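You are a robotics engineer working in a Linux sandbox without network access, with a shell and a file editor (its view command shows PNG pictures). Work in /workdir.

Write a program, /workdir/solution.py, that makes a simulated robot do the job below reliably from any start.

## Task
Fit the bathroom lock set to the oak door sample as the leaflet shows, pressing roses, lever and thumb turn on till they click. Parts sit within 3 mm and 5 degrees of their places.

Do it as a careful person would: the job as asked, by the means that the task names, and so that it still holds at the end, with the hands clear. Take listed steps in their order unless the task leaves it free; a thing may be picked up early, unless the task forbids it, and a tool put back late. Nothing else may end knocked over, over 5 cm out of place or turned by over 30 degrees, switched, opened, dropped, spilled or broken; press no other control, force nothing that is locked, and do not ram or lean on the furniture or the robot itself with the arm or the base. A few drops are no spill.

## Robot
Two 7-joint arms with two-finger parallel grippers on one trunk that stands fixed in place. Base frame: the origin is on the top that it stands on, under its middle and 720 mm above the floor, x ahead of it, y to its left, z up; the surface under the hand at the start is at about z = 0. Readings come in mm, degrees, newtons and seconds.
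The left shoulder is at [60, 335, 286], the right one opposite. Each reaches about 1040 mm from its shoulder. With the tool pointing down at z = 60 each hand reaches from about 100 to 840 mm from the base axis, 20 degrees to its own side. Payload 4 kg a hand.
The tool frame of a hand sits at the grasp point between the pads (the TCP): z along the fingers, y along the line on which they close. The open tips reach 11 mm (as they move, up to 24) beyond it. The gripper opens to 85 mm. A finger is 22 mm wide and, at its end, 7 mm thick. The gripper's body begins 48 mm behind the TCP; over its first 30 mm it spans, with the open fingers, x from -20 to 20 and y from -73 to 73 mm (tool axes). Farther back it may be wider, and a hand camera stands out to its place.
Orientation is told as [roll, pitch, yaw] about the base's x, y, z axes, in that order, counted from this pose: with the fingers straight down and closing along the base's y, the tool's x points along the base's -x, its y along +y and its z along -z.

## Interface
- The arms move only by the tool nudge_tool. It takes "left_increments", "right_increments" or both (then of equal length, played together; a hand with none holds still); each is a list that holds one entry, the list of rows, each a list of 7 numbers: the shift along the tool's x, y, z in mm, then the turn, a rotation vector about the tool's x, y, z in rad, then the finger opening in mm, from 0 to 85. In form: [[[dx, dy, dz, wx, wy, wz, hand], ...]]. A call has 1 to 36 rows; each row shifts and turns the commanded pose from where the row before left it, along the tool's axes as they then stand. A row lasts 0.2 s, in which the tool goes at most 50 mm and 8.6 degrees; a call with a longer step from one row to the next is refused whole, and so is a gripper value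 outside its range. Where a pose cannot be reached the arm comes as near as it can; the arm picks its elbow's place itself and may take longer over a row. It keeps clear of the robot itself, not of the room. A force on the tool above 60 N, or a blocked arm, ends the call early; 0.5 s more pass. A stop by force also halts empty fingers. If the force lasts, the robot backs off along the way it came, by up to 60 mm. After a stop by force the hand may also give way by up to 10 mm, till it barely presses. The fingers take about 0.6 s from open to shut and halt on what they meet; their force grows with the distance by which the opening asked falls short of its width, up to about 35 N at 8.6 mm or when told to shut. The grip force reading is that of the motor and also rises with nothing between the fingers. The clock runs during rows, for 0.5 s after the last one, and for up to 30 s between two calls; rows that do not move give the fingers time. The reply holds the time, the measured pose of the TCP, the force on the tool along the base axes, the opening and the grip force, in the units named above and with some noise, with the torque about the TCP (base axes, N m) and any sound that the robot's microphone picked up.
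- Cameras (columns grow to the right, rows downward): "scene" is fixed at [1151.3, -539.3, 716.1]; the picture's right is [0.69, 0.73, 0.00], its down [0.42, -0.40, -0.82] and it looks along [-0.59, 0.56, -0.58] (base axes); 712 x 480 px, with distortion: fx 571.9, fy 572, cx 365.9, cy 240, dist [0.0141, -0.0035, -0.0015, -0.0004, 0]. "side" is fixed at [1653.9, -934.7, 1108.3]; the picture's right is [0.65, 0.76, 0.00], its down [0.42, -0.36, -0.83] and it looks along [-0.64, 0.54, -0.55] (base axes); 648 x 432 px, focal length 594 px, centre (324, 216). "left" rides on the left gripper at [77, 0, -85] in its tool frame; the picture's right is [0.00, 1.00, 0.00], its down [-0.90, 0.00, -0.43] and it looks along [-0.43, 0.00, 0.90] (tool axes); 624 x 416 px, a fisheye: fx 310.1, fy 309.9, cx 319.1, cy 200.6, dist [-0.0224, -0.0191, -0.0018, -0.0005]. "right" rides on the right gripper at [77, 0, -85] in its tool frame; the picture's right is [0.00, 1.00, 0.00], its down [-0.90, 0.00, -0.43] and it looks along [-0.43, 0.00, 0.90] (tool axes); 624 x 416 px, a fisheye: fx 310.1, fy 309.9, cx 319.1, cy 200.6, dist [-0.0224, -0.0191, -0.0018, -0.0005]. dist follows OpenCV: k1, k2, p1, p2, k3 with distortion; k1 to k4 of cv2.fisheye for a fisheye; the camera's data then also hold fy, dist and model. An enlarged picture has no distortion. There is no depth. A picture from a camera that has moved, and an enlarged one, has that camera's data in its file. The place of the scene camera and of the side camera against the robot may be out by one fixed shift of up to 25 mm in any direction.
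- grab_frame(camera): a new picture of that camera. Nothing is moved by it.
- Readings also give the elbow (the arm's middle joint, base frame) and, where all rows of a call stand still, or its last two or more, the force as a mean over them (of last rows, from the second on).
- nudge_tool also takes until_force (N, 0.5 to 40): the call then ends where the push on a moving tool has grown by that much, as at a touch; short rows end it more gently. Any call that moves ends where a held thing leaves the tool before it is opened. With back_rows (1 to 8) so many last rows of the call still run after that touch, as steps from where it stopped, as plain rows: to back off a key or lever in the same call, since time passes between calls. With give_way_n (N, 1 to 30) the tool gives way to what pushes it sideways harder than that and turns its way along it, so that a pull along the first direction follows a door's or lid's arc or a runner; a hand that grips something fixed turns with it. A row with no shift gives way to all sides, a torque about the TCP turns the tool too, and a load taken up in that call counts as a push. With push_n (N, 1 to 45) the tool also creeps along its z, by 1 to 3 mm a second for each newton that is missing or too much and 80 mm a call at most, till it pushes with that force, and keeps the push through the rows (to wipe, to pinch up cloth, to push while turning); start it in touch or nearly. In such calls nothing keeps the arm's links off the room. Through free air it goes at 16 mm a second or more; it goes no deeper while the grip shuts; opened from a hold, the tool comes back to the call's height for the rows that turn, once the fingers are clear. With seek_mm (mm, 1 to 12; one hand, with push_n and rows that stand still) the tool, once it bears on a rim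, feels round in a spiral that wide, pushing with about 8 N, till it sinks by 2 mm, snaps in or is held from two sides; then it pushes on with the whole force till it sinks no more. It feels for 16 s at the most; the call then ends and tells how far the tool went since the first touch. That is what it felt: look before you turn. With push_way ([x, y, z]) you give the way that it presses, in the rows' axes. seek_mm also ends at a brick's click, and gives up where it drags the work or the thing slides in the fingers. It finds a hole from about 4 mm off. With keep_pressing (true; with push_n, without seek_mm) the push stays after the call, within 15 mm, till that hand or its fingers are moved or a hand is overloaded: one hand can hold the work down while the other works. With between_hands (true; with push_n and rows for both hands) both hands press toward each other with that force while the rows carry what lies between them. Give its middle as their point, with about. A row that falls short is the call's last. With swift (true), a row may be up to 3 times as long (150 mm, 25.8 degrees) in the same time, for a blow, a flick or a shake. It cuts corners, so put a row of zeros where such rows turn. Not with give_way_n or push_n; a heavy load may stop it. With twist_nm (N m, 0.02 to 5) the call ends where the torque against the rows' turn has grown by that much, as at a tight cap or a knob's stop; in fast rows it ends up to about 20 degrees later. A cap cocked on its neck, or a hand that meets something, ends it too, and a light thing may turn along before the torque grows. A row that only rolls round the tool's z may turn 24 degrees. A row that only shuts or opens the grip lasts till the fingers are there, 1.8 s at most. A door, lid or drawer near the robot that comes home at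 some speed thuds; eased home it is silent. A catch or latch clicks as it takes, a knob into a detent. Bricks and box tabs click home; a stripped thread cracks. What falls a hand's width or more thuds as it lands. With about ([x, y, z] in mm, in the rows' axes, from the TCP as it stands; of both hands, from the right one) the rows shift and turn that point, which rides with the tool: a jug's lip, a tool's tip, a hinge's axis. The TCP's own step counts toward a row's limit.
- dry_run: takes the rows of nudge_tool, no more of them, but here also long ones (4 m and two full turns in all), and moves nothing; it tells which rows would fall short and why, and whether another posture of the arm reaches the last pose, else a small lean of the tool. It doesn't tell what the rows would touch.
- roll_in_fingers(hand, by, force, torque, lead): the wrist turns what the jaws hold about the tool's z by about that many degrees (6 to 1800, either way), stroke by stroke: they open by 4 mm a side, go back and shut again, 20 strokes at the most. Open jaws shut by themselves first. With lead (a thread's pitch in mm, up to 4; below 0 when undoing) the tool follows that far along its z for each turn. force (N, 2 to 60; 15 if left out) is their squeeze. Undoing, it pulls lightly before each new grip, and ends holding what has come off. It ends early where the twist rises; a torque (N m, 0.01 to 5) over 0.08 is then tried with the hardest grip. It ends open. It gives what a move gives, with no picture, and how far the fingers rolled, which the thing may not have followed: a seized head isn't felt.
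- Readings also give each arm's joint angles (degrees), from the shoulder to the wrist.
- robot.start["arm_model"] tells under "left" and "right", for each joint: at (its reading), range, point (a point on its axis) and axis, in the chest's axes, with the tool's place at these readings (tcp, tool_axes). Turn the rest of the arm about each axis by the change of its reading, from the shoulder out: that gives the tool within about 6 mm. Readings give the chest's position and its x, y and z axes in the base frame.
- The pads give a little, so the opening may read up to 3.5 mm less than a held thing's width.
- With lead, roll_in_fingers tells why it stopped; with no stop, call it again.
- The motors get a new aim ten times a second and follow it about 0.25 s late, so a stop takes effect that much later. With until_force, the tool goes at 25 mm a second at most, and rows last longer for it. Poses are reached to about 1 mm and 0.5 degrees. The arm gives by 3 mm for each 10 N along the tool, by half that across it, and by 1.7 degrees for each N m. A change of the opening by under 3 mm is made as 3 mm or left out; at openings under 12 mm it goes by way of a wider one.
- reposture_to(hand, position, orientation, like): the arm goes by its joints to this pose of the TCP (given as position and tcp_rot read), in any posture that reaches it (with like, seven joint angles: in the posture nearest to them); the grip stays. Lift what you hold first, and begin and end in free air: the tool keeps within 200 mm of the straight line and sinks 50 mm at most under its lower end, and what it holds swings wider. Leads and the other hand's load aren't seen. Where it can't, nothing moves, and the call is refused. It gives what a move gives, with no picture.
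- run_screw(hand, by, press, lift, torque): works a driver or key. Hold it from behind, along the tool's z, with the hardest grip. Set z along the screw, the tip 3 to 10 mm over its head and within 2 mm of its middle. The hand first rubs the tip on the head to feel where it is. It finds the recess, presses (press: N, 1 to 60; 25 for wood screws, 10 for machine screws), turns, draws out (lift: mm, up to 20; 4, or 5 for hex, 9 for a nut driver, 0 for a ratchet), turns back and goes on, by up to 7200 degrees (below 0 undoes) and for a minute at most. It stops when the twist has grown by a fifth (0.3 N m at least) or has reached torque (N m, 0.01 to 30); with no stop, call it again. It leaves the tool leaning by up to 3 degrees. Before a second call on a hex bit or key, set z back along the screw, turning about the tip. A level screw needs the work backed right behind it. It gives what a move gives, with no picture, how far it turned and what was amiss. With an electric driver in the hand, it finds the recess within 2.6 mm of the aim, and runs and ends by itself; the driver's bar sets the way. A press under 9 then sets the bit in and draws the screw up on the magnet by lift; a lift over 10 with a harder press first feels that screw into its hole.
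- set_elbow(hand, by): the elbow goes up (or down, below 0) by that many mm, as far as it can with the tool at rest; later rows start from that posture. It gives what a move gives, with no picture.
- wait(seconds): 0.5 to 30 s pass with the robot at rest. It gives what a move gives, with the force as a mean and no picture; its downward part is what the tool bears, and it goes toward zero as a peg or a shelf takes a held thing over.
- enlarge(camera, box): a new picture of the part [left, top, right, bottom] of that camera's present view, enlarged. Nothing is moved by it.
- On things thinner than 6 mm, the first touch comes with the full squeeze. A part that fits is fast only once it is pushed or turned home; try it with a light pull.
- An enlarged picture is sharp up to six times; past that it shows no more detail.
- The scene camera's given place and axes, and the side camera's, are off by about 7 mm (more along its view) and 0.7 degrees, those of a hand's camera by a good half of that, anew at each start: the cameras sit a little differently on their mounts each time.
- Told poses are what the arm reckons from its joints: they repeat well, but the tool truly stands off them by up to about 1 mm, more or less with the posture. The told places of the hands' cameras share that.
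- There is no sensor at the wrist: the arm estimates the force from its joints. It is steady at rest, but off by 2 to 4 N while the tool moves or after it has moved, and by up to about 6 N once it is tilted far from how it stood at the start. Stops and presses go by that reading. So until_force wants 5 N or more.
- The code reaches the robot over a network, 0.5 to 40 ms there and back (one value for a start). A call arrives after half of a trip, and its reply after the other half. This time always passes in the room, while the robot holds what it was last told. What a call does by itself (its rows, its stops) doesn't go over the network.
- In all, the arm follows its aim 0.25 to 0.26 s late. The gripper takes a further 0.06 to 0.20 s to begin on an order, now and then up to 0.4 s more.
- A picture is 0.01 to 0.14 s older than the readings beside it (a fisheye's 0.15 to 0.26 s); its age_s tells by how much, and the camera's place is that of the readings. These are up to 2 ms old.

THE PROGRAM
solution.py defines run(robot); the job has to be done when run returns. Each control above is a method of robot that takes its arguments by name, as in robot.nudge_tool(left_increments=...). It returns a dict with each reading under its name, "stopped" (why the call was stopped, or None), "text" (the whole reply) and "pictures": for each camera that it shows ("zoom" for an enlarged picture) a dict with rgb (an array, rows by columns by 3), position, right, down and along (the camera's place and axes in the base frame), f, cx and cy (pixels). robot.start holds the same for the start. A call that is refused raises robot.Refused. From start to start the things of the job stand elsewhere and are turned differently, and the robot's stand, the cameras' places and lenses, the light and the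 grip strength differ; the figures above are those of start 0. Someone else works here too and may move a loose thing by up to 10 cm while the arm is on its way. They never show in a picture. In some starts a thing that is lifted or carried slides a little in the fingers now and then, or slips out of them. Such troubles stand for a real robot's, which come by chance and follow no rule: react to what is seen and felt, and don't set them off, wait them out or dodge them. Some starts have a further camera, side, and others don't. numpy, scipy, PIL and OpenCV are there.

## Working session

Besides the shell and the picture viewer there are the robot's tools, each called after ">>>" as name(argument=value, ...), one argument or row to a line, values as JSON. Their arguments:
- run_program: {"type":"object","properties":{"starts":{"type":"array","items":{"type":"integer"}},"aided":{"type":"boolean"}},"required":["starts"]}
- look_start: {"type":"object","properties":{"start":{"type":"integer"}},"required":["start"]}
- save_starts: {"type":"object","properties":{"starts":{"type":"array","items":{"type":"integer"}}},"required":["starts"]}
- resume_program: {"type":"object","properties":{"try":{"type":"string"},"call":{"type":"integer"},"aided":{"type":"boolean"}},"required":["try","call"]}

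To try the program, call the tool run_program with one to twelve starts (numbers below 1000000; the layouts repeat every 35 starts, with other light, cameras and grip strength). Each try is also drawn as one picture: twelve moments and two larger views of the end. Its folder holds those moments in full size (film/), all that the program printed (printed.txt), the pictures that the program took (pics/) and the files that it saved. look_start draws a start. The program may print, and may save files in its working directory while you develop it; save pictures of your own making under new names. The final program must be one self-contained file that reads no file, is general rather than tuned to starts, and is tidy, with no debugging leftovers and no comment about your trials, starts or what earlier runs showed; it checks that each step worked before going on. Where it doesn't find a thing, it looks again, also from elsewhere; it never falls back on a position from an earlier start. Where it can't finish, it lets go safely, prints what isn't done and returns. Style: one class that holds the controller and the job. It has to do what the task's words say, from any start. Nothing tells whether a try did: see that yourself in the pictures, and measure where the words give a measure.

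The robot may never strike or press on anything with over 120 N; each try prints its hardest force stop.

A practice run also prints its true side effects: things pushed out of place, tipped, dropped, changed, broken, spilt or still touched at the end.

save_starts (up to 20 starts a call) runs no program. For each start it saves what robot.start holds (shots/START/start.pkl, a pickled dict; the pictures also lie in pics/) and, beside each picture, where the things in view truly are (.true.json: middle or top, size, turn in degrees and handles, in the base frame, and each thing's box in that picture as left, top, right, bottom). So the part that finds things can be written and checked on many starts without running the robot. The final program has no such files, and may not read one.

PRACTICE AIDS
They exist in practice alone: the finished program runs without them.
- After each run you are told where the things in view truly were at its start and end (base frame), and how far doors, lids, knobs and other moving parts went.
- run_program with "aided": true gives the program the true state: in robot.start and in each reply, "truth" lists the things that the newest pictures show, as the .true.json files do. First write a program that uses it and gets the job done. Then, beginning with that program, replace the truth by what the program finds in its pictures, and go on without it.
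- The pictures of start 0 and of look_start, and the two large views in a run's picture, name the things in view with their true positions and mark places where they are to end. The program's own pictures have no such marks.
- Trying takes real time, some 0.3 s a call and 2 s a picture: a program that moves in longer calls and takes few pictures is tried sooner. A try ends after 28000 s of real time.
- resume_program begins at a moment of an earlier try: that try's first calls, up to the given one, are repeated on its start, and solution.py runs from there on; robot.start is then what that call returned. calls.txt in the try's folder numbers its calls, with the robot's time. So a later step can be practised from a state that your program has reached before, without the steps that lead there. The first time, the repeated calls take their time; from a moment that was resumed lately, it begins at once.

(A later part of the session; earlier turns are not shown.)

```bash
cd /workdir; cat src/10_geom.py src/20_models.py src/25_kin.py
```

```text
"""Fits a bathroom lock set to an oak door sample, in the leaflet's order: latch, bolt, the two spindles,
the two roses, lever and thumb turn.

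Everything is found by matching edge models to the pictures of the hands' cameras. Each part is picked up,
passed to the other hand or laid down afresh until the grip suits, lined up with its seat in two views,
slid in by feel, and pushed until it clicks or is felt to be home.
"""
from collections import namedtuple
from contextlib import suppress
from functools import lru_cache
from itertools import product
from operator import itemgetter
from types import SimpleNamespace

import cv2
import numpy as np
from scipy.spatial.transform import Rotation

X, Y, Z = np.eye(3)
inv = np.linalg.inv
norm = np.linalg.norm
rating = itemgetter(0)


# ---------------------------------------------------------------- poses (4 x 4, mm)

def unit(v):
    v = np.asarray(v, float)
    return v / np.maximum(norm(v, axis=-1, keepdims=True), 1e-9)


def pose(position=(0, 0, 0), axes=np.eye(3)):
    m = np.eye(4)
    m[:3, :3], m[:3, 3] = axes, position
    return m


def shift(x=0.0, y=0.0, z=0.0):
    return pose((x, y, z))


def turn(axis, degrees):
    return pose(axes=cv2.Rodrigues(unit(axis) * np.radians(degrees))[0])


def twist(six):
    """A pose from a shift in mm and a rotation vector in degrees."""
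    return pose(six[:3], cv2.Rodrigues(np.radians(six[3:6]))[0])


def untwist(m):
    return np.r_[m[:3, 3], Rotation.from_matrix(m[:3, :3]).as_rotvec(degrees=True)]


def euler_angles(m):
    """Roll, pitch and yaw in degrees."""
    yaw = np.degrees(np.arctan2(m[1, 0], m[0, 0]))
    rest = turn(Z, -yaw) @ m
    return np.degrees([np.arctan2(-rest[1, 2], rest[1, 1]), np.arctan2(-rest[2, 0], rest[0, 0]), np.radians(yaw)]).tolist()


def frame(position, z, y):
    """The pose with that z axis and its y axis as near to y as can be."""
    z = unit(z)
    x = unit(np.cross(y, z))
    return pose(position, np.c_[x, np.cross(z, x), z])


def moved(m, points):
    return np.asarray(points, float) @ m[:3, :3].T + m[:3, 3]


def carried(poses, points):
    """The points under each of many poses."""
    return np.asarray(points, float) @ poses[..., :3, :3].swapaxes(-1, -2) + poses[..., None, :3, 3]


def thinned(points, count):
    return points[::len(points) // count + 1]


def apart(a, b):
    """Distance and angle between two poses."""
    six = untwist(inv(a) @ b)
    return norm(six[:3]), norm(six[3:])


# ---------------------------------------------------------------- solids and their edges

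Solid = namedtuple('Solid', 'frame half fillet round')


def box(xs, ys, zs, fillet=0.0):
    bounds = np.array([xs, ys, zs], float)
    return Solid(pose(bounds.mean(1)), np.ptp(bounds, axis=1) / 2, fillet, False)


def rod(a, b, radius, fillet=0.0):
    a, b = np.array(a, float), np.array(b, float)
    across = Y if abs(unit(b - a)[1]) < 0.9 else X
    half = np.array([radius, radius, norm(b - a) / 2])
    return Solid(frame((a + b) / 2, b - a, across), half, fillet, True)


def placed(m, solids):
    return [s._replace(frame=m @ s.frame) for s in solids]


def distance(solids, points):
    """Signed distance from each point to the nearest of the solids."""
    points = np.asarray(points, np.float32)
    nearest = np.full(points.shape[:-1], 1e4, np.float32)
    flat = points.reshape(-1, 3).T
    for s in solids:
        back = inv(s.frame).astype(np.float32)
        q = np.abs(back[:3, :3] @ flat + back[:3, 3:])
        if s.round:
            q = np.stack([np.hypot(q[0], q[1]), q[2]])
        q -= (s.half[-len(q):, None] - s.fillet).astype(np.float32)
        d = np.sqrt((np.maximum(q, 0) ** 2).sum(0)) + np.minimum(q.max(0), 0) - s.fillet
        nearest = np.minimum(nearest, d.reshape(nearest.shape))
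    return nearest


def clearance(solids, points, horizon=70.0):
    """Like distance, but it stops counting at the horizon and so can skip far solids."""
    flat = np.reshape(points, (-1, 3))
    low, high = flat.min(0) - horizon, flat.max(0) + horizon
    near = [s for s in solids
            if (np.abs(s.frame[:3, 3] - (low + high) / 2) < np.abs(s.frame[:3, :3]) @ s.half + (high - low) / 2).all()]
    return np.minimum(distance(near, points), horizon)


def balls(solids, size):
    """Rows of centre and radius, of balls that cover the solids."""
    found = []
    for s in solids:
        counts = np.ceil(2 * s.half / size).astype(int)
        counts[:2] = 1 if s.round else counts[:2]
        cell = s.half / counts
        centres = np.array(list(product(*(c * np.arange(1 - n, n, 2) for c, n in zip(cell, counts)))))
        found.append(np.c_[moved(s.frame, centres), np.full(len(centres), norm(cell[s.round:]))])
    return np.concatenate(found)


def hidden(solids, points, eye, start=0.8):
    """Which points have one of the solids between them and the eye."""
    blocked = np.zeros(len(points), bool)
    for s in solids:
        back = inv(s.frame)
        p = moved(back, points)
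        d = moved(back, eye) - p
        length = norm(d, axis=1)
        d = np.where(np.abs(d) < 1e-6, 1e-6, d) / length[:, None]
        half = s.half - 0.1 - 0.35 * s.fillet
        a, b = (-half - p) / d, (half - p) / d
        near, far = np.minimum(a, b).max(1), np.maximum(a, b).min(1)
        if s.round:
            dd, pd = (d[:, :2] ** 2).sum(1), (p[:, :2] * d[:, :2]).sum(1)
            inside = pd ** 2 - dd * ((p[:, :2] ** 2).sum(1) - half[0] ** 2)
            root = np.sqrt(np.maximum(inside, 0))
            near, far = np.maximum(near, (-pd - root) / dd), np.minimum(far, (-pd + root) / dd)
        blocked |= np.maximum(near, start) < np.minimum(far, length)
    return blocked


def skin(solids, step):
    """Points on the outside of the solids and their normals."""
    found = []
    for s in solids:
        grid = [np.linspace(-h, h, int(np.ceil(2 * h / step)) + 1) for h in s.half]
        if s.round:
            p = np.array([(r * np.cos(a), r * np.sin(a), z) for r in np.arange(s.half[0], 0, -step)
                          for a in np.linspace(0, 2 * np.pi, max(6, int(7 * r / step)), endpoint=False)
                          for z in (grid[2] if r == s.half[0] else grid[2][[0, -1]])])
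        else:
            faces = [np.meshgrid(*(g[[0, -1]] if i == k else g for i, g in enumerate(grid))) for k in range(3)]
            p = np.unique(np.concatenate([np.reshape(f, (3, -1)).T for f in faces]), axis=0)
        p = moved(s.frame, p)
        d = distance([s], p)
        normal = unit(np.stack([distance([s], p + e) - distance([s], p - e) for e in 0.2 * np.eye(3)], 1))
        found.append(np.c_[p - normal * d[:, None], normal])
    found = np.concatenate(found)
    return found[distance(solids, found[:, :3]) > -0.05]


# An edge sample is a row: point, tangent, the two neighbouring normals, radius.
# With a radius it lies on the axis of a rounded surface and shows only as an outline.

def line(a, b, n1, n2, radius=0.0, step=1.5):
    a, b = np.array(a, float), np.array(b, float)
    count = max(3, int(norm(b - a) / step))
    at = (np.arange(count) + 1) / (count + 1)
    return np.c_[a + at[:, None] * (b - a), np.tile(np.r_[unit(b - a), n1, n2, radius], (count, 1))]


def circle(centre, normal, radius, rim=False, step=1.5):
    """A circle on a face; a rim also shows when only the wall below it does."""
    axes = frame(centre, normal, Y if abs(normal[1]) < 0.9 else X)[:3, :3]
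    a = np.linspace(0, 2 * np.pi, max(12, int(2 * np.pi * radius / step)), endpoint=False)
    out = np.c_[np.cos(a), np.sin(a), 0 * a] @ axes.T
    face = np.tile(normal, (len(a), 1))
    return np.c_[centre + radius * out, np.cross(normal, out), face, out if rim else face, 0 * a]


def rectangle(centre, u, v, step=1.5):
    """A rectangle with the half sides u and v on the face whose normal is u x v."""
    n = unit(np.cross(u, v))
    c = [centre + a * u + b * v for a, b in ((-1, -1), (1, -1), (1, 1), (-1, 1))]
    return np.concatenate([line(c[i - 1], c[i], n, n, step=step) for i in range(4)])


def edges_of(s, step=1.5):
    inner = s.half - s.fillet
    if s.round:
        parts = [line(-inner[2] * Z, inner[2] * Z, 0 * Z, 0 * Z, s.half[0], step / 2)]
        if not s.fillet:
            parts += [circle(k * s.half[2] * Z, k * Z, s.half[0], True, step) for k in (1, -1)]
    else:
        parts = []
        for i, j, k in product(range(3), (1, -1), (1, -1)):
            along, n1, n2 = np.roll(np.eye(3), -i, 0) * [[1], [j], [k]]
            middle = (n1 + n2) * inner
            parts.append(line(middle - along * inner, middle + along * inner, n1, n2, s.fillet, step))
    rows = np.concatenate(parts)
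    rows[:, :12] = (rows[:, :12].reshape(-1, 3) @ s.frame[:3, :3].T).reshape(-1, 12)
    rows[:, :3] += s.frame[:3, 3]
    return rows


def visible_edges(model, eye, screens=()):
    """Points and tangents of the model's edges as seen from the eye (all in the model's axes)."""
    p, t, n1, n2 = (model.edges[:, i:i + 3] for i in (0, 3, 6, 9))
    radius = model.edges[:, 12]
    sight = unit(eye - p)
    side = unit(np.cross(t, sight))
    wedge = n1 + n2
    alternate = 1 - 2 * (np.arange(len(p)) % 2)
    side *= np.where(wedge.any(1), np.sign((side * wedge).sum(1)), alternate)[:, None]
    outline = np.minimum((side * n1).sum(1), (side * n2).sum(1)) >= 0
    facing = np.maximum((sight * n1).sum(1), (sight * n2).sum(1)) > 0.12
    keep = np.where(radius > 0, outline, facing) & (np.abs((sight * t).sum(1)) < 0.97)
    p = p + radius[:, None] * side
    index = np.flatnonzero(keep)
    index = index[~hidden(list(model.solids) + list(screens), p[index], eye)]
    return p[index], t[index], index


# ---------------------------------------------------------------- the things, measured in mm
# Door axes: origin on the table under the middle of the mortised edge, y into the door.

DOOR_TOP, MORTISE_Z, BACKSET, ROSE_TOP = 66.0, 44.0, 57.0, 75.0
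LATCH_X, BOLT_X, LUG_X = -45.0, 40.0, 19.0
HALF_TURN = [np.eye(4), turn(Z, 180)]
FIRM = (20, 30, 40, 48)


def shape(solids, edges, **more):
    points = skin(solids, 3.0 if max(s.half.max() for s in solids) < 80 else 12.0)
    middle = (points[:, :3].min(0) + points[:, :3].max(0)) / 2
    arms = np.sqrt(points[:, :3].var(0).sum() - points[:, :3].var(0))
    return SimpleNamespace(solids=solids, edges=np.concatenate(edges), points=points[:, :3], normals=points[:, 3:],
                           middle=middle, arms=arms, radius=norm(points[:, :3] - middle, axis=1).max(), **more)


def door_shape():
    body = box((-100, 100), (0, 130), (22, DOOR_TOP))
    edges = [edges_of(body, 3)]
    for x, recess in ((LATCH_X, 29.3), (BOLT_X, 22.8)):
        edges += [circle(np.array([x + dx, BACKSET, DOOR_TOP]), Z, r, step=1)
                  for dx, r in ((0, 7.7), (LUG_X, 3.05), (-LUG_X, 3.05))]
        edges.append(rectangle(np.array([x, 0, MORTISE_Z]), recess * X, 13.25 * Z, 3))
    return shape([body], edges)


def tube_shape(plate, tongue, tongue_fillet, ring, square, colour):
    """Latch or bolt: origin in the middle of the faceplate's front, y along the body."""
    solids = [box((-10, 10), (3, 73), (-8, 8)), box((-plate, plate), (0, 3), (-12.5, 12.5), 0.8),
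              box((-8, 8), (-tongue, 1), (-5.5, 5.5), tongue_fillet)]
    edges = [edges_of(s, 1.2) for s in solids]
    for up in (1, -1):
        follower = np.array([0, BACKSET, 8.0 * up])
        edges += [circle(follower, up * Z, 8.15, step=0.8), circle(follower, up * Z, ring, step=1.2),
                  rectangle(follower, up * square * X, square * Y, 1.0)]
    return shape(solids, edges, colour=colour, lean=25, way=Y, depth=73, nose=73 * Y, symmetries=[np.eye(4)],
                 pushed=(24, (0, -11, -6), (10, 18)))


def spindle_shape(half, length, colour):
    """Origin in the middle of the lower end."""
    bar = box((-half, half), (-half, half), (0, length))
    symmetries = [flip @ turn(Z, a) for flip in (np.eye(4), shift(z=length) @ turn(X, 180)) for a in range(0, 360, 90)]
    coarse, fine = (edges_of(bar._replace(half=bar.half - (0.1, 0.1, 0.3)), step) for step in (0.9, 0.4))
    edges = [coarse[np.abs(coarse[:, 5]) > 0.5], fine[np.abs(fine[:, 5]) < 0.5]]
    return shape([bar], edges, colour=colour, lean=180, way=-Z, depth=54, nose=0 * Z, symmetries=symmetries,
                 length=length, pushed=(0, (0, 0, length), (12,)))


def rose_shape():
    """Origin in the middle of the underside, the two lugs along x."""
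    disc = rod((0, 0, 0), (0, 0, 8), 26)
    lugs = [rod((x, 0, -length), (x, 0, 0), r) for x in (-LUG_X, LUG_X) for length, r in ((7.5, 2.9), (9, 2))]
    lug_edges = [edge for x in (-LUG_X, LUG_X) for edge in (
        line((x, 0, -7.5), (x, 0, 0), 0 * Z, 0 * Z, 2.9, 0.4), circle(x * X, -Z, 2.9, step=0.7), circle(x * X - 9 * Z, -Z, 2, step=0.6))]
    faces = [circle(9 * Z, Z, 25, step=1.2), circle(9 * Z, Z, 8.45, step=0.8), circle(0 * Z, -Z, 8.45, step=0.8)]
    rose = shape([disc] + lugs, [edges_of(disc, 1.5)] + faces, colour='steel', lean=30, way=-Z, depth=28, nose=0 * Z,
                 symmetries=HALF_TURN, pushed=(28, (0, 0, 9), FIRM))
    solid = norm(rose.points[:, :2], axis=1) > 8.5
    rose.points, rose.normals = rose.points[solid], rose.normals[solid]
    rose.lugs = SimpleNamespace(solids=rose.solids, edges=np.concatenate(lug_edges), middle=0 * Z)
    return rose


def socket_parts(square, hub_radius, hub_top):
    solids = [rod((0, 0, 1), (0, 0, 5), 8), rod((0, 0, 5), (0, 0, hub_top), hub_radius)]
    edges = [edges_of(s, 1.0) for s in solids]
    return solids, edges + [circle(0 * Z, -Z, 7.1, step=1.0), rectangle(0 * Z, square * Y, square * X, 0.5)]


def lever_shape():
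    """Origin in the mouth of the socket, the grip along y."""
    solids, edges = socket_parts(4.35, 10.5, 27)
    bend = [(0, 10 - 10 * np.cos(a), 30.5 + 10 * np.sin(a)) for a in np.radians([0, 30, 60, 90])]
    spine = [(0, 0, 27)] + bend + [(0, 115.5, 40.5)]
    for a, b in zip(spine, spine[1:]):
        solids.append(rod(a, b, 9.5))
        edges.append(line(a, b, 0 * Z, 0 * Z, 9.5, 0.7))
    return shape(solids, edges + [circle(np.array(spine[-1]), Y, 9.5, True, 1.0)], colour='steel', lean=180,
                 way=-Z, depth=22, nose=0 * Z, symmetries=[np.eye(4)], pushed=(0, (0, 4, 50), FIRM))


def thumb_turn_shape():
    """Origin in the mouth of the socket, the wing along y."""
    solids, edges = socket_parts(3.4, 11.5, 18)
    wing = box((-4.5, 4.5), (-18, 18), (16, 33), 3)
    return shape(solids + [wing], edges + [edges_of(wing, 0.6)], colour='steel', lean=180,
                 way=-Z, depth=14, nose=0 * Z, symmetries=HALF_TURN, pushed=(0, (0, 0, 33), FIRM))


def leaflet_shape():
    """The stand is a tent; its printed side faces -y."""
    foot, ridge, back = np.array([0, -96.0, 0]), np.array([0, 38.0, 265]), np.array([0, 96.0, 0])
    sheets = [Solid(frame((a + b) / 2, b - a, X), np.array([1, 210, norm(b - a) / 2]), 0.0, False)
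              for a, b in ((foot, ridge), (back, ridge))]
    sheets += [box((-210, 210), (-96 + 0.5 * z, 125 - 0.3 * z), (0, z)) for z in (60, 120, 180)]
    return shape(sheets, [rectangle((foot + ridge) / 2 + 1.2 * Z, 210 * X, (ridge - foot) / 2, 4)])


DOOR, LEAFLET, ROSE = door_shape(), leaflet_shape(), rose_shape()
BOARDS = [box((-355, -155), (-30, 95), (0, 6)), box((155, 355), (-50, 105), (0, 14))]
PLINTH = box((-125, 125), (10, 130), (0, 22))
RACKS = BOARDS + [box((-340, -310), (-15, 81), (6, 26)), box((-274, -260), (0, 60), (6, 14)),
                  box((-194, -180), (0, 60), (6, 14)), box((318, 342), (66, 82), (14, 45)),
                  box((262, 268), (-18, -12), (14, 26)), box((326, 334), (-24, -16), (14, 26))]
FIXTURES = DOOR.solids + [PLINTH] + RACKS
STATION = shape(DOOR.solids + BOARDS + [PLINTH], [DOOR.edges] + [edges_of(s, 6) for s in BOARDS + [PLINTH]])
LADDER = [box((-300, 300), (376, 824), (-700, 200)), box((-258, 258), (376, 392), (180, 324))] + [
    Solid(frame((281 * k, 600, 175), (-0.28 * k, 0, 1), Y), np.array([depth, width, 930]), 0.0, False)
    for k in (1, -1) for depth, width in ((29, 222), (44, 195))]
WORKTOP = box((-520, 560), (-400, 335), (-50, 50))
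TABLE = box((-2000, 2000), (-2000, 2000), (-100, 0))
APRON = box((-60, 55), (-70, 0), (0, 50))
LEAFLET_ZONE = box((40, 600), (105, 380), (0, 270))
SHAPES = {'latch': tube_shape(28.5, 11, 2.5, 6.2, 4.5, 'steel'), 'bolt': tube_shape(22, 2, 0.6, 4.8, 3.5, 'brass'),
          'thick spindle': spindle_shape(4, 80, 'steel'), 'thin spindle': spindle_shape(3, 72, 'brass'),
          'rose': ROSE, 'lever': lever_shape(), 'thumb turn': thumb_turn_shape()}
SPINDLE_RACK = {'thick spindle': shift(-325, 65, 6), 'thin spindle': shift(-325, 0, 6)}
SEATS = {'latch': shift(LATCH_X, 0, MORTISE_Z), 'bolt': shift(BOLT_X, 0, MORTISE_Z),
         'thick spindle': shift(LATCH_X, BACKSET, 12), 'thin spindle': shift(BOLT_X, BACKSET, 12),
         'first rose': shift(LATCH_X, BACKSET, DOOR_TOP), 'second rose': shift(BOLT_X, BACKSET, DOOR_TOP),
         'lever': shift(LATCH_X, BACKSET, 70), 'thumb turn': shift(BOLT_X, BACKSET, 70)}
TUBES = ('latch', 'bolt')
THROUGH = {'thick spindle': 'latch', 'thin spindle': 'bolt'}
CLICKING = {'first rose': 'thick spindle', 'second rose': 'thin spindle', 'lever': 'thick spindle', 'thumb turn': 'thin spindle'}


def shape_of(name):
    return SHAPES['rose' if name.endswith('rose') else name]


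# The robot: its mast and arm columns in the base frame, a hand in the tool frame.

DOWN = np.diag([-1.0, 1.0, -1.0, 1.0])
MAST = [rod((0, 0, 0), (0, 0, 50), 47), box((-100, 68), (-30, 30), (45, 128)), rod((5, 0, 100), (-200, 0, 900), 20)]
SPINE_RADII = np.array([48.0] * 7 + [39.0] * 4)
OPEN = 85.0


def tip_reach(gap):
    """How far the fingertips stand beyond the grasp point."""
    return np.sqrt(57.5 ** 2 - (gap / 2 - 5.7) ** 2) - 33.1


@lru_cache
def fingers(gap):
    tip, solids = tip_reach(gap), []
    for k in (1, -1):
        def span(a, b):
            return sorted((k * (gap / 2 + a), k * (gap / 2 + b)))
        solids += [box((-11, 11), span(0, 7.5), (tip - 38, tip)), box((-9, 9), span(7, 14), (tip - 40, tip - 6)),
                   box((-19, 19), span(2, 16), (tip - 52, tip - 37)),
                   rod((0, k * (gap / 2 + 21), tip - 47), (0, k * (53 + gap / 11), -62 - 0.3 * gap), 12)]
        solids += [rod((x, k * (gap / 2 + 8), tip - 44), (x, k * 13, -77), 7) for x in (-12, 12)]
    return solids


PALM = [box((-20, 20), (-42, 42), (-98, -62)), rod((0, 0, -95), (0, 0, -200), 39), box((62, 92), (-13, 13), (-110, -79)),
        box((35, 65), (-8, 8), (-118, -96)), box((-53, -26), (-18, 18), (-118, -78)), box((30, 74), (-46, 46), (-162, -126))]


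@lru_cache
def hand_balls(gap):
    return balls(fingers(gap) + PALM, 27)


@lru_cache
def hand_skin(gap):
    """Points on a hand: fine on the fingers' ends, coarser farther back."""
    fine, coarse = skin(fingers(gap), 4)[:, :3], skin(fingers(gap) + PALM, 13)[:, :3]
    return np.concatenate([fine[fine[:, 2] > tip_reach(gap) - 26], coarse[coarse[:, 2] <= tip_reach(gap) - 26]])


# ---------------------------------------------------------------- arm kinematics (degrees)

def arm_chain(model, chest):
    axes = unit(model['axis'])
    cross = np.array([np.cross(np.eye(3), a) for a in axes])
    low, high = np.array(model['range']).T
    tool_axes = Rotation.from_matrix(np.array(model['tool_axes']).T).as_matrix()
    return SimpleNamespace(zero=np.array(model['at']), axes=axes, points=np.add(model['point'], chest), cross=cross,
                           square=cross @ cross, low=low, high=high, tool=pose(np.add(model['tcp'], chest), tool_axes))


def forward(chain, q):
    """Tool poses, joint points and joint axes for many postures."""
    angle = np.radians(q - chain.zero)[:, :, None, None]
    turns = np.eye(3) + np.sin(angle) * chain.cross + (1 - np.cos(angle)) * chain.square
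    m = np.tile(np.eye(4), (len(q), 1, 1))
    points, axes = np.empty((2, len(q), 7, 3))
    for i in range(7):
        points[:, i] = m[:, :3, :3] @ chain.points[i] + m[:, :3, 3]
        axes[:, i] = m[:, :3, :3] @ chain.axes[i]
        m[:, :3, :3] = m[:, :3, :3] @ turns[:, i]
        m[:, :3, 3] = points[:, i] - m[:, :3, :3] @ chain.points[i]
    return m @ chain.tool, points, axes


def limit_room(chain, q):
    return np.minimum(q - chain.low, chain.high - q)


def inverse(chain, goals, q, rounds=30, comfort=True):
    """Postures that reach the goals from the seeds q, and which of them got there.
    With comfort, the spare freedom lifts the elbow and keeps the joints off their ends."""
    q = np.array(q, float)
    for k in range(rounds + 1):
        tool, points, axes = forward(chain, q)
        spin = Rotation.from_matrix(goals[..., :3, :3] @ tool[:, :3, :3].transpose(0, 2, 1))
        error = np.c_[(goals[..., :3, 3] - tool[:, :3, 3]) / 300, spin.as_rotvec()]
        if k == rounds:
            return q, (norm(error, axis=1) < 0.004) & (limit_room(chain, q).min(1) > 3)
        jt = np.concatenate([np.cross(axes, tool[:, None, :3, 3] - points) / 300, axes], 2)
        wish = np.zeros_like(q)
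        if comfort and 4 < k < rounds - 5:
            inward = np.sign(chain.low + chain.high - 2 * q)
            wish = 0.45 * inward * np.clip(1 - limit_room(chain, q) / 35, 0, 1.2) ** 2
            wish[:, :3] += np.cross(axes[:, :3], points[:, 3:4] - points[:, :3])[:, :, 2] / 900
        j = jt.transpose(0, 2, 1)
        step = wish + (jt @ np.linalg.solve(j @ jt + 5e-4 * np.eye(6), error[..., None] - j @ wish[..., None]))[..., 0]
        q += np.degrees(step / np.maximum(1, np.abs(step).max(1, keepdims=True) / 0.6))
        q[:, 3] = np.maximum(q[:, 3], 6)
        if comfort:
            q = (q + 180) % 360 - 180


def seeds(chain, goals, now):
    """For each goal: the present posture, and elbow-up ones with the wrist bent either way."""
    wrist = goals[:, :3, 3] - 310 * goals[:, :3, 2] - chain.points[0]
    heading = np.degrees(np.arctan2(wrist[:, 1], wrist[:, 0])) * chain.axes[0, 2]
    found = [np.tile(now, (len(goals), 1))]
    for swing, bend in ((0, 60), (0, -60), (35, 60), (-35, 60)):
        found.append(np.tile([0.0, 25, swing, 95, 0, bend, 0], (len(goals), 1)))
        found[-1][:, 0] = heading - 0.7 * swing * chain.axes[0, 2] * chain.axes[2, 2] / abs(chain.axes[2, 2])
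    return np.stack(found, 1)


def strain(chain, q):
    """How awkward postures are: joints near their ends, a stretched arm, a low or swung elbow."""
    _, points, _ = forward(chain, q)
    shoulder, elbow, wrist = points[:, 1], points[:, 3], points[:, 5]
    flat = np.abs(unit(np.cross(elbow - shoulder, wrist - shoulder))[:, 2])
    ends = (np.clip(1 - limit_room(chain, q) / 28, 0, 1) ** 2).sum(1)
    return 5 * ends + 1.5 * flat ** 2 + np.clip((330 - elbow[:, 2]) / 60, 0, None) + (np.abs(q[:, 4]) > 130)


def spine(points, axes):
    """The middle line of an arm from its foot to its wrist; at each bend the two links lie side by side."""
    nodes = [points[:, 0] * (1, 1, 0), points[:, 0]]
    for joint, offset in ((1, 34), (3, 38), (5, 26)):
        nodes += [points[:, joint] + k * offset * axes[:, joint] for k in (1, -1)] + [points[:, joint + 1]]
    return np.stack(nodes, 1)


def arm_balls(points, axes):
    """Centres and radii of balls that cover upper arm, forearm and wrist."""
    nodes = spine(points, axes)
    places = np.concatenate([link + np.arange(1, count + 1) / count for link, count in enumerate((5, 5, 2, 5, 3, 1, 3), 3)])
    weights = np.maximum(1 - np.abs(places[:, None] - np.arange(len(SPINE_RADII))), 0)
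    return weights @ nodes, weights @ SPINE_RADII


def between(a, b, step=45.0, degrees=8.0):
    """Poses on the straight way from a (left out) to b."""
    spin = untwist(inv(a) @ b)[3:]
    way = b[:3, 3] - a[:3, 3]
    count = int(max(1, np.ceil(norm(way) / step), np.ceil(norm(spin) / degrees)))
    return [pose(way * k / count) @ a @ twist(np.r_[0, 0, 0, spin * k / count]) for k in range(1, count + 1)]


def follow(chain, q, start, goal):
    """The postures in which straight moves from the start poses leave the arm, and which can be made."""
    count = len(between(start[0], goal[0], 30))
    spin = Rotation.from_matrix(goal[:, :3, :3] @ start[:, :3, :3].swapaxes(1, 2)).as_rotvec()
    good = np.ones(len(q), bool)
    for share in np.arange(1, count + 1) / count:
        step = start + share * (goal - start)
        step[:, :3, :3] = Rotation.from_rotvec(share * spin).as_matrix() @ start[:, :3, :3]
        q, reached = inverse(chain, step, q, 3, False)
        good &= reached
    return q, good
```

```bash
cd /workdir; cat src/30_vision.py src/35_find.py
```

```text
# ---------------------------------------------------------------- pictures

def as_view(picture, camera):
    """A picture with the pose of its camera (x right, y down, z along)."""
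    lens = picture['dist'] if picture.get('model') == 'fisheye' else None
    return SimpleNamespace(rgb=picture['rgb'], camera=camera, f=float(picture['f']), lens=lens, blurs={},
                           centre=np.array([picture['cx'], picture['cy']], float), screens=[], slack=0.4)


def told_camera(picture):
    return frame(picture['position'], picture['along'], picture['down'])


def pixels(view, points):
    """Pixels of points that are given in the camera's axes."""
    if view.lens is None:
        return view.centre + view.f * points[..., :2] / np.maximum(points[..., 2:], 1e-3)
    angle = np.minimum(np.arccos(unit(points)[..., 2:]), 1.4)
    return view.centre + view.f * unit(points[..., :2]) * angle * np.polyval([*view.lens[::-1], 1], angle ** 2)


def project(view, points):
    return pixels(view, moved(inv(view.camera), points))


def rays(view, uv):
    return np.concatenate([(uv - view.centre) / view.f, np.ones_like(uv[..., :1])], -1)


def within(view, uv, margin=2):
    return ((uv > margin) & (uv < np.array(view.rgb.shape[1::-1]) - 1 - margin)).all(-1)


def sample(image, uv):
    flat = uv.reshape(-1, uv.shape[-2], 2).astype(np.float32)
    values = cv2.remap(image, flat, None, cv2.INTER_LINEAR, borderMode=cv2.BORDER_REPLICATE)
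    return values.reshape(uv.shape[:-1] + image.shape[2:])


def smoothed(view, level):
    """Brightness and two colour differences, smoothed for steps of 2 ** level pixels."""
    mix = np.array([[0.33, 0.34, 0.33], [1.2, -1.2, 0.0], [0.0, 0.9, -0.9]], np.float32)
    return cv2.GaussianBlur(cv2.transform(view.rgb.astype(np.float32), mix), (0, 0), 0.7 * 2 ** level)


def find_edges(model, view, to_camera, reach, screens=()):
    """Looks across each visible edge, reach mm to either side, for the step in the picture."""
    screens = placed(inv(to_camera) @ inv(view.camera), [*view.screens, *screens])
    p, t, index = visible_edges(model, inv(to_camera)[:3, 3], screens)
    c = moved(to_camera, p)
    uv = pixels(view, c)
    keep = within(view, uv, 5) & (c[:, 2] > 20)
    if keep.sum() < 4:
        return None
    p, t, c, uv = p[keep], t[keep], c[keep], uv[keep]
    along = unit(pixels(view, c + 0.1 * t @ to_camera[:3, :3].T) - uv)
    across = along[:, ::-1] * [1, -1]
    span = max(reach * view.f / np.median(c[:, 2]), 2.5)
    level = int(np.clip(np.round(np.log2(span / 9)), 0, 3))
    step = 0.5 * 2 ** level
    count = int(span / step) + 3
    offsets = step * np.arange(-count, count + 1)
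    grid = uv[:, None] + offsets[:, None] * across[:, None]
    if level not in view.blurs:
        view.blurs[level] = smoothed(view, level)
    middle, before, after = (sample(view.blurs[level], grid + k * 4 * step * along[:, None]) for k in (0, -1, 1))
    profile = (middle + before + after) / 3
    slope = norm(profile[:, 4:] - profile[:, :-4], axis=2)
    oblique = norm(after - before, axis=2)[:, 2:-2]
    slope = np.maximum(slope - 0.3 * oblique, 0) / (0.5 + profile[:, 2:-2, 0] / 240)
    a, b, d = slope[:, :-2], slope[:, 1:-1], slope[:, 2:]
    peak = (b >= a) & (b > d) & (b > 3)
    at = offsets[3:-3] + step * (a - d) / (2 * np.minimum(a - 2 * b + d, -1e-6)) * peak
    strength = np.where(peak, b / (b + 14), 0)
    planes = unit(np.cross(rays(view, uv), rays(view, uv + along)))
    slide = -(planes[:, :2] * across).sum(1) * c[:, 2] / view.f
    blur = np.maximum(np.minimum(0.06 * model.edges[index[keep], 12:], 0.6), 0.9 * np.median(c[:, 2]) / view.f)
    return SimpleNamespace(points=p, planes=planes, offsets=at * slide[:, None], strength=strength, blur=blur)


def fit(model, views, place, spread, reaches=(3, 1.5, 0.8), screens=()):
    """Finds the numbers x, expected within the spread, for which the model's edges best match
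    the views. place(x, view) gives the model's pose in the view's camera. Each view may also
    be off by its slack. Returns x, followed by each view's shift, and how well the edges matched (0 to 1)."""
    count = len(spread)
    prior = np.r_[spread, [v.slack for v in views for _ in 'xy']] ** -2.0
    x = np.zeros(len(prior))

    def posed(x, k):
        return shift(*x[count + 2 * k:count + 2 * k + 2]) @ place(x[:count], views[k])

    match = 0.0
    for reach in reaches:
        last = [(k, e) for k, v in enumerate(views) if (e := find_edges(model, v, posed(x, k), reach, screens))]
        for width in reach * np.array([0.8, 0.55, 0.4, 0.3, 0.22]):
            normal, gradient, hits = np.diag(prior), prior * x, []
            for k, e in last:
                m = posed(x, k)
                rows = (e.planes[:, :, None] * np.c_[e.points, np.ones(len(e.points))][:, None]).reshape(-1, 12)
                misses = (rows @ m[:3].ravel())[:, None] + e.offsets
                soft = np.maximum(width, e.blur)
                votes = e.strength / (1 + (misses / soft) ** 2) ** 2
                best = votes.argmax(1)[:, None]
                miss, vote = (np.take_along_axis(a, best, 1)[:, 0] for a in (misses, votes))
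                columns = np.r_[:count, count + 2 * k, count + 2 * k + 1]
                steps = 1e-3 * np.eye(len(x))[columns]
                jacobian = rows @ np.array([(posed(x + s, k) - m)[:3].ravel() / 1e-3 for s in steps]).T
                weighted = jacobian.T * vote / (1.5 * soft[:, 0]) ** 2
                normal[np.ix_(columns, columns)] += weighted @ jacobian
                gradient[columns] += weighted @ miss
                hits.append(vote)
            x -= np.linalg.solve(normal, gradient)
            match = float(np.concatenate(hits).mean()) if hits else 0.0
    return x, match


def shifted(views, shifts):
    """The views with the shifts that a fit has found for them."""
    return [SimpleNamespace(**{**vars(v), 'camera': v.camera @ shift(-x, -y)}) for v, (x, y) in zip(views, shifts.reshape(-1, 2))]


def fit_pose(model, views, guess, spread=(5, 5, 5, 8, 8, 8), reaches=(3, 1.5, 0.8), screens=()):
    """The model's pose near the guess; the spread is along its own axes, about its middle."""
    middle = pose(model.middle)
    before, after = guess @ middle, inv(middle)
    x, match = fit(model, views, lambda x, v: inv(v.camera) @ before @ twist(x) @ after, spread, reaches, screens)
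    return before @ twist(x) @ after, match


def support(model, views, part, screens, tolerance=0.45):
    """How well each edge point of the part shows in the views, from 0 to 1."""
    found = [e for view in views if (e := find_edges(model, view, inv(view.camera) @ part, 3 * tolerance, screens))]
    votes = [(e.strength / (1 + (e.offsets / np.maximum(tolerance, e.blur)) ** 2) ** 2).max(1) for e in found]
    return np.concatenate(votes + [np.zeros(0)])


def evidence(model, views, part, screens, tolerance=0.45):
    """By how much the part's edges show better than chance would have it."""
    return (support(model, views, part, screens, tolerance) - 0.16 - 0.1 * tolerance).sum()


# ---------------------------------------------------------------- finding the fixed things

def ramp(value, low, high):
    return np.clip((value - low) / (high - low), 0, 1)


def ground(xs, ys, z, step):
    x, y = np.meshgrid(np.arange(*xs, step), np.arange(*ys, step))
    return np.dstack([x, y, np.full(x.shape, float(z))])


def log_colours(view):
    """Log brightness, redness and yellowness of each pixel."""
    r, g, b = np.moveaxis(np.log(cv2.GaussianBlur(view.rgb.astype(np.float32), (0, 0), 1.0) + 8), 2, 0)
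    return np.dstack([(r + g + b) / 3, r - g, g - b])


def tones(view):
    """The log colours counted from the table's, which is the commonest reddish one."""
    image = log_colours(view)
    uv = project(view, ground((100, 800), (-350, 350), 0, 8).reshape(-1, 3))
    uv = uv[within(view, uv)]
    values = sample(image, uv[None])[0] if len(uv) > 50 else image[::5, ::5].reshape(-1, 3)
    values = values[values[:, 0] >= min(np.log(50), np.median(values[:, 0]))]
    hue = values[:, 1] - values[:, 2]
    return image - np.median(values[hue >= np.percentile(hue, 65)], 0)


def likeness(tone, middle, spread):
    return np.exp(-0.5 * (((tone - np.float32(middle)) / np.float32(spread)) ** 2).sum(-1))


def find_station(views, near=None):
    """A rough pose of the door, from its wooden top, its two boards and the table round them."""
    step, corner = 8, np.array([-400, -900])
    local = ground((-416, 417), (-416, 417), 0, step)
    surfaces = ((DOOR_TOP, (0.55, -0.07, 0.10), (0.25, 0.05, 0.06)), (10, (0.5, -0.11, 0.19), (0.28, 0.05, 0.07)),
                (0, (0.0, 0.0, 0.0), (0.3, 0.05, 0.05)))
    layers = np.zeros((3, 225, 225), np.float32)
    for view in views:
        tone = tones(view)
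        for layer, (height, middle, spread) in zip(layers, surfaces):
            uv = project(view, ground((corner[0], 1400), (corner[1], 900), height, step))
            layer += sample(likeness(tone, middle, spread), uv) * within(view, uv)
    places = ground((corner[0], 1400), (corner[1], 900), 0, step)
    if near is None:
        headings, allowed = range(0, 360, 3), norm(places - (350, 0, 0), axis=2) < 550
    else:
        headings, allowed = heading_of(near) + np.arange(-10, 11, 2), norm(places - near[:3, 3], axis=2) < 75
    best = (-np.inf, None)
    for heading in headings:
        turned = moved(turn(Z, -heading), local)
        to_door, to_boards = distance(DOOR.solids, turned + 40 * Z), distance(BOARDS, turned + 3 * Z)
        masks = to_door < 0, to_boards < 0, (0 < to_boards) & (to_boards < 40) & (to_door > 30)
        score = sum(cv2.filter2D(layer, -1, np.float32(mask / mask.sum()), borderType=cv2.BORDER_CONSTANT)
                    for layer, mask in zip(layers, masks)) * allowed
        if score.max() > best[0]:
            best = score.max(), pose(places.reshape(-1, 3)[score.argmax()]) @ turn(Z, heading)
    return best[1]


def heading_of(m):
    return np.degrees(np.arctan2(m[1, 0], m[0, 0]))


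def find_leaflet(views, door):
    """The pose of the leaflet's stand, from its white face, and how well its edges match."""
    rim = LEAFLET.edges[::6, :3]
    outward = unit(rim - rim.mean(0))
    poses = np.array([door @ shift(x, y) @ turn(Z, a)
                      for x in range(200, 450, 10) for y in range(170, 320, 10) for a in range(-12, 13, 3)])
    score = np.zeros(len(poses))
    for view in views:
        tone = tones(view)
        white = ramp(tone[..., 0], 0.3, 0.6) * ramp(-tone[..., 1], 0.12, 0.2) * ramp(-tone[..., 2], -0.08, 0.0)
        inner, outer = (project(view, carried(poses, rim + k * outward)) for k in (-9, 14))
        score += ((sample(white, inner) - sample(white, outer)) * within(view, inner) * within(view, outer)).sum(1)
    guess = poses[score.argmax()]
    return fit_pose(LEAFLET, views, guess, (15, 15, 1, 0.3, 0.3, 4), (12, 6, 3))
```

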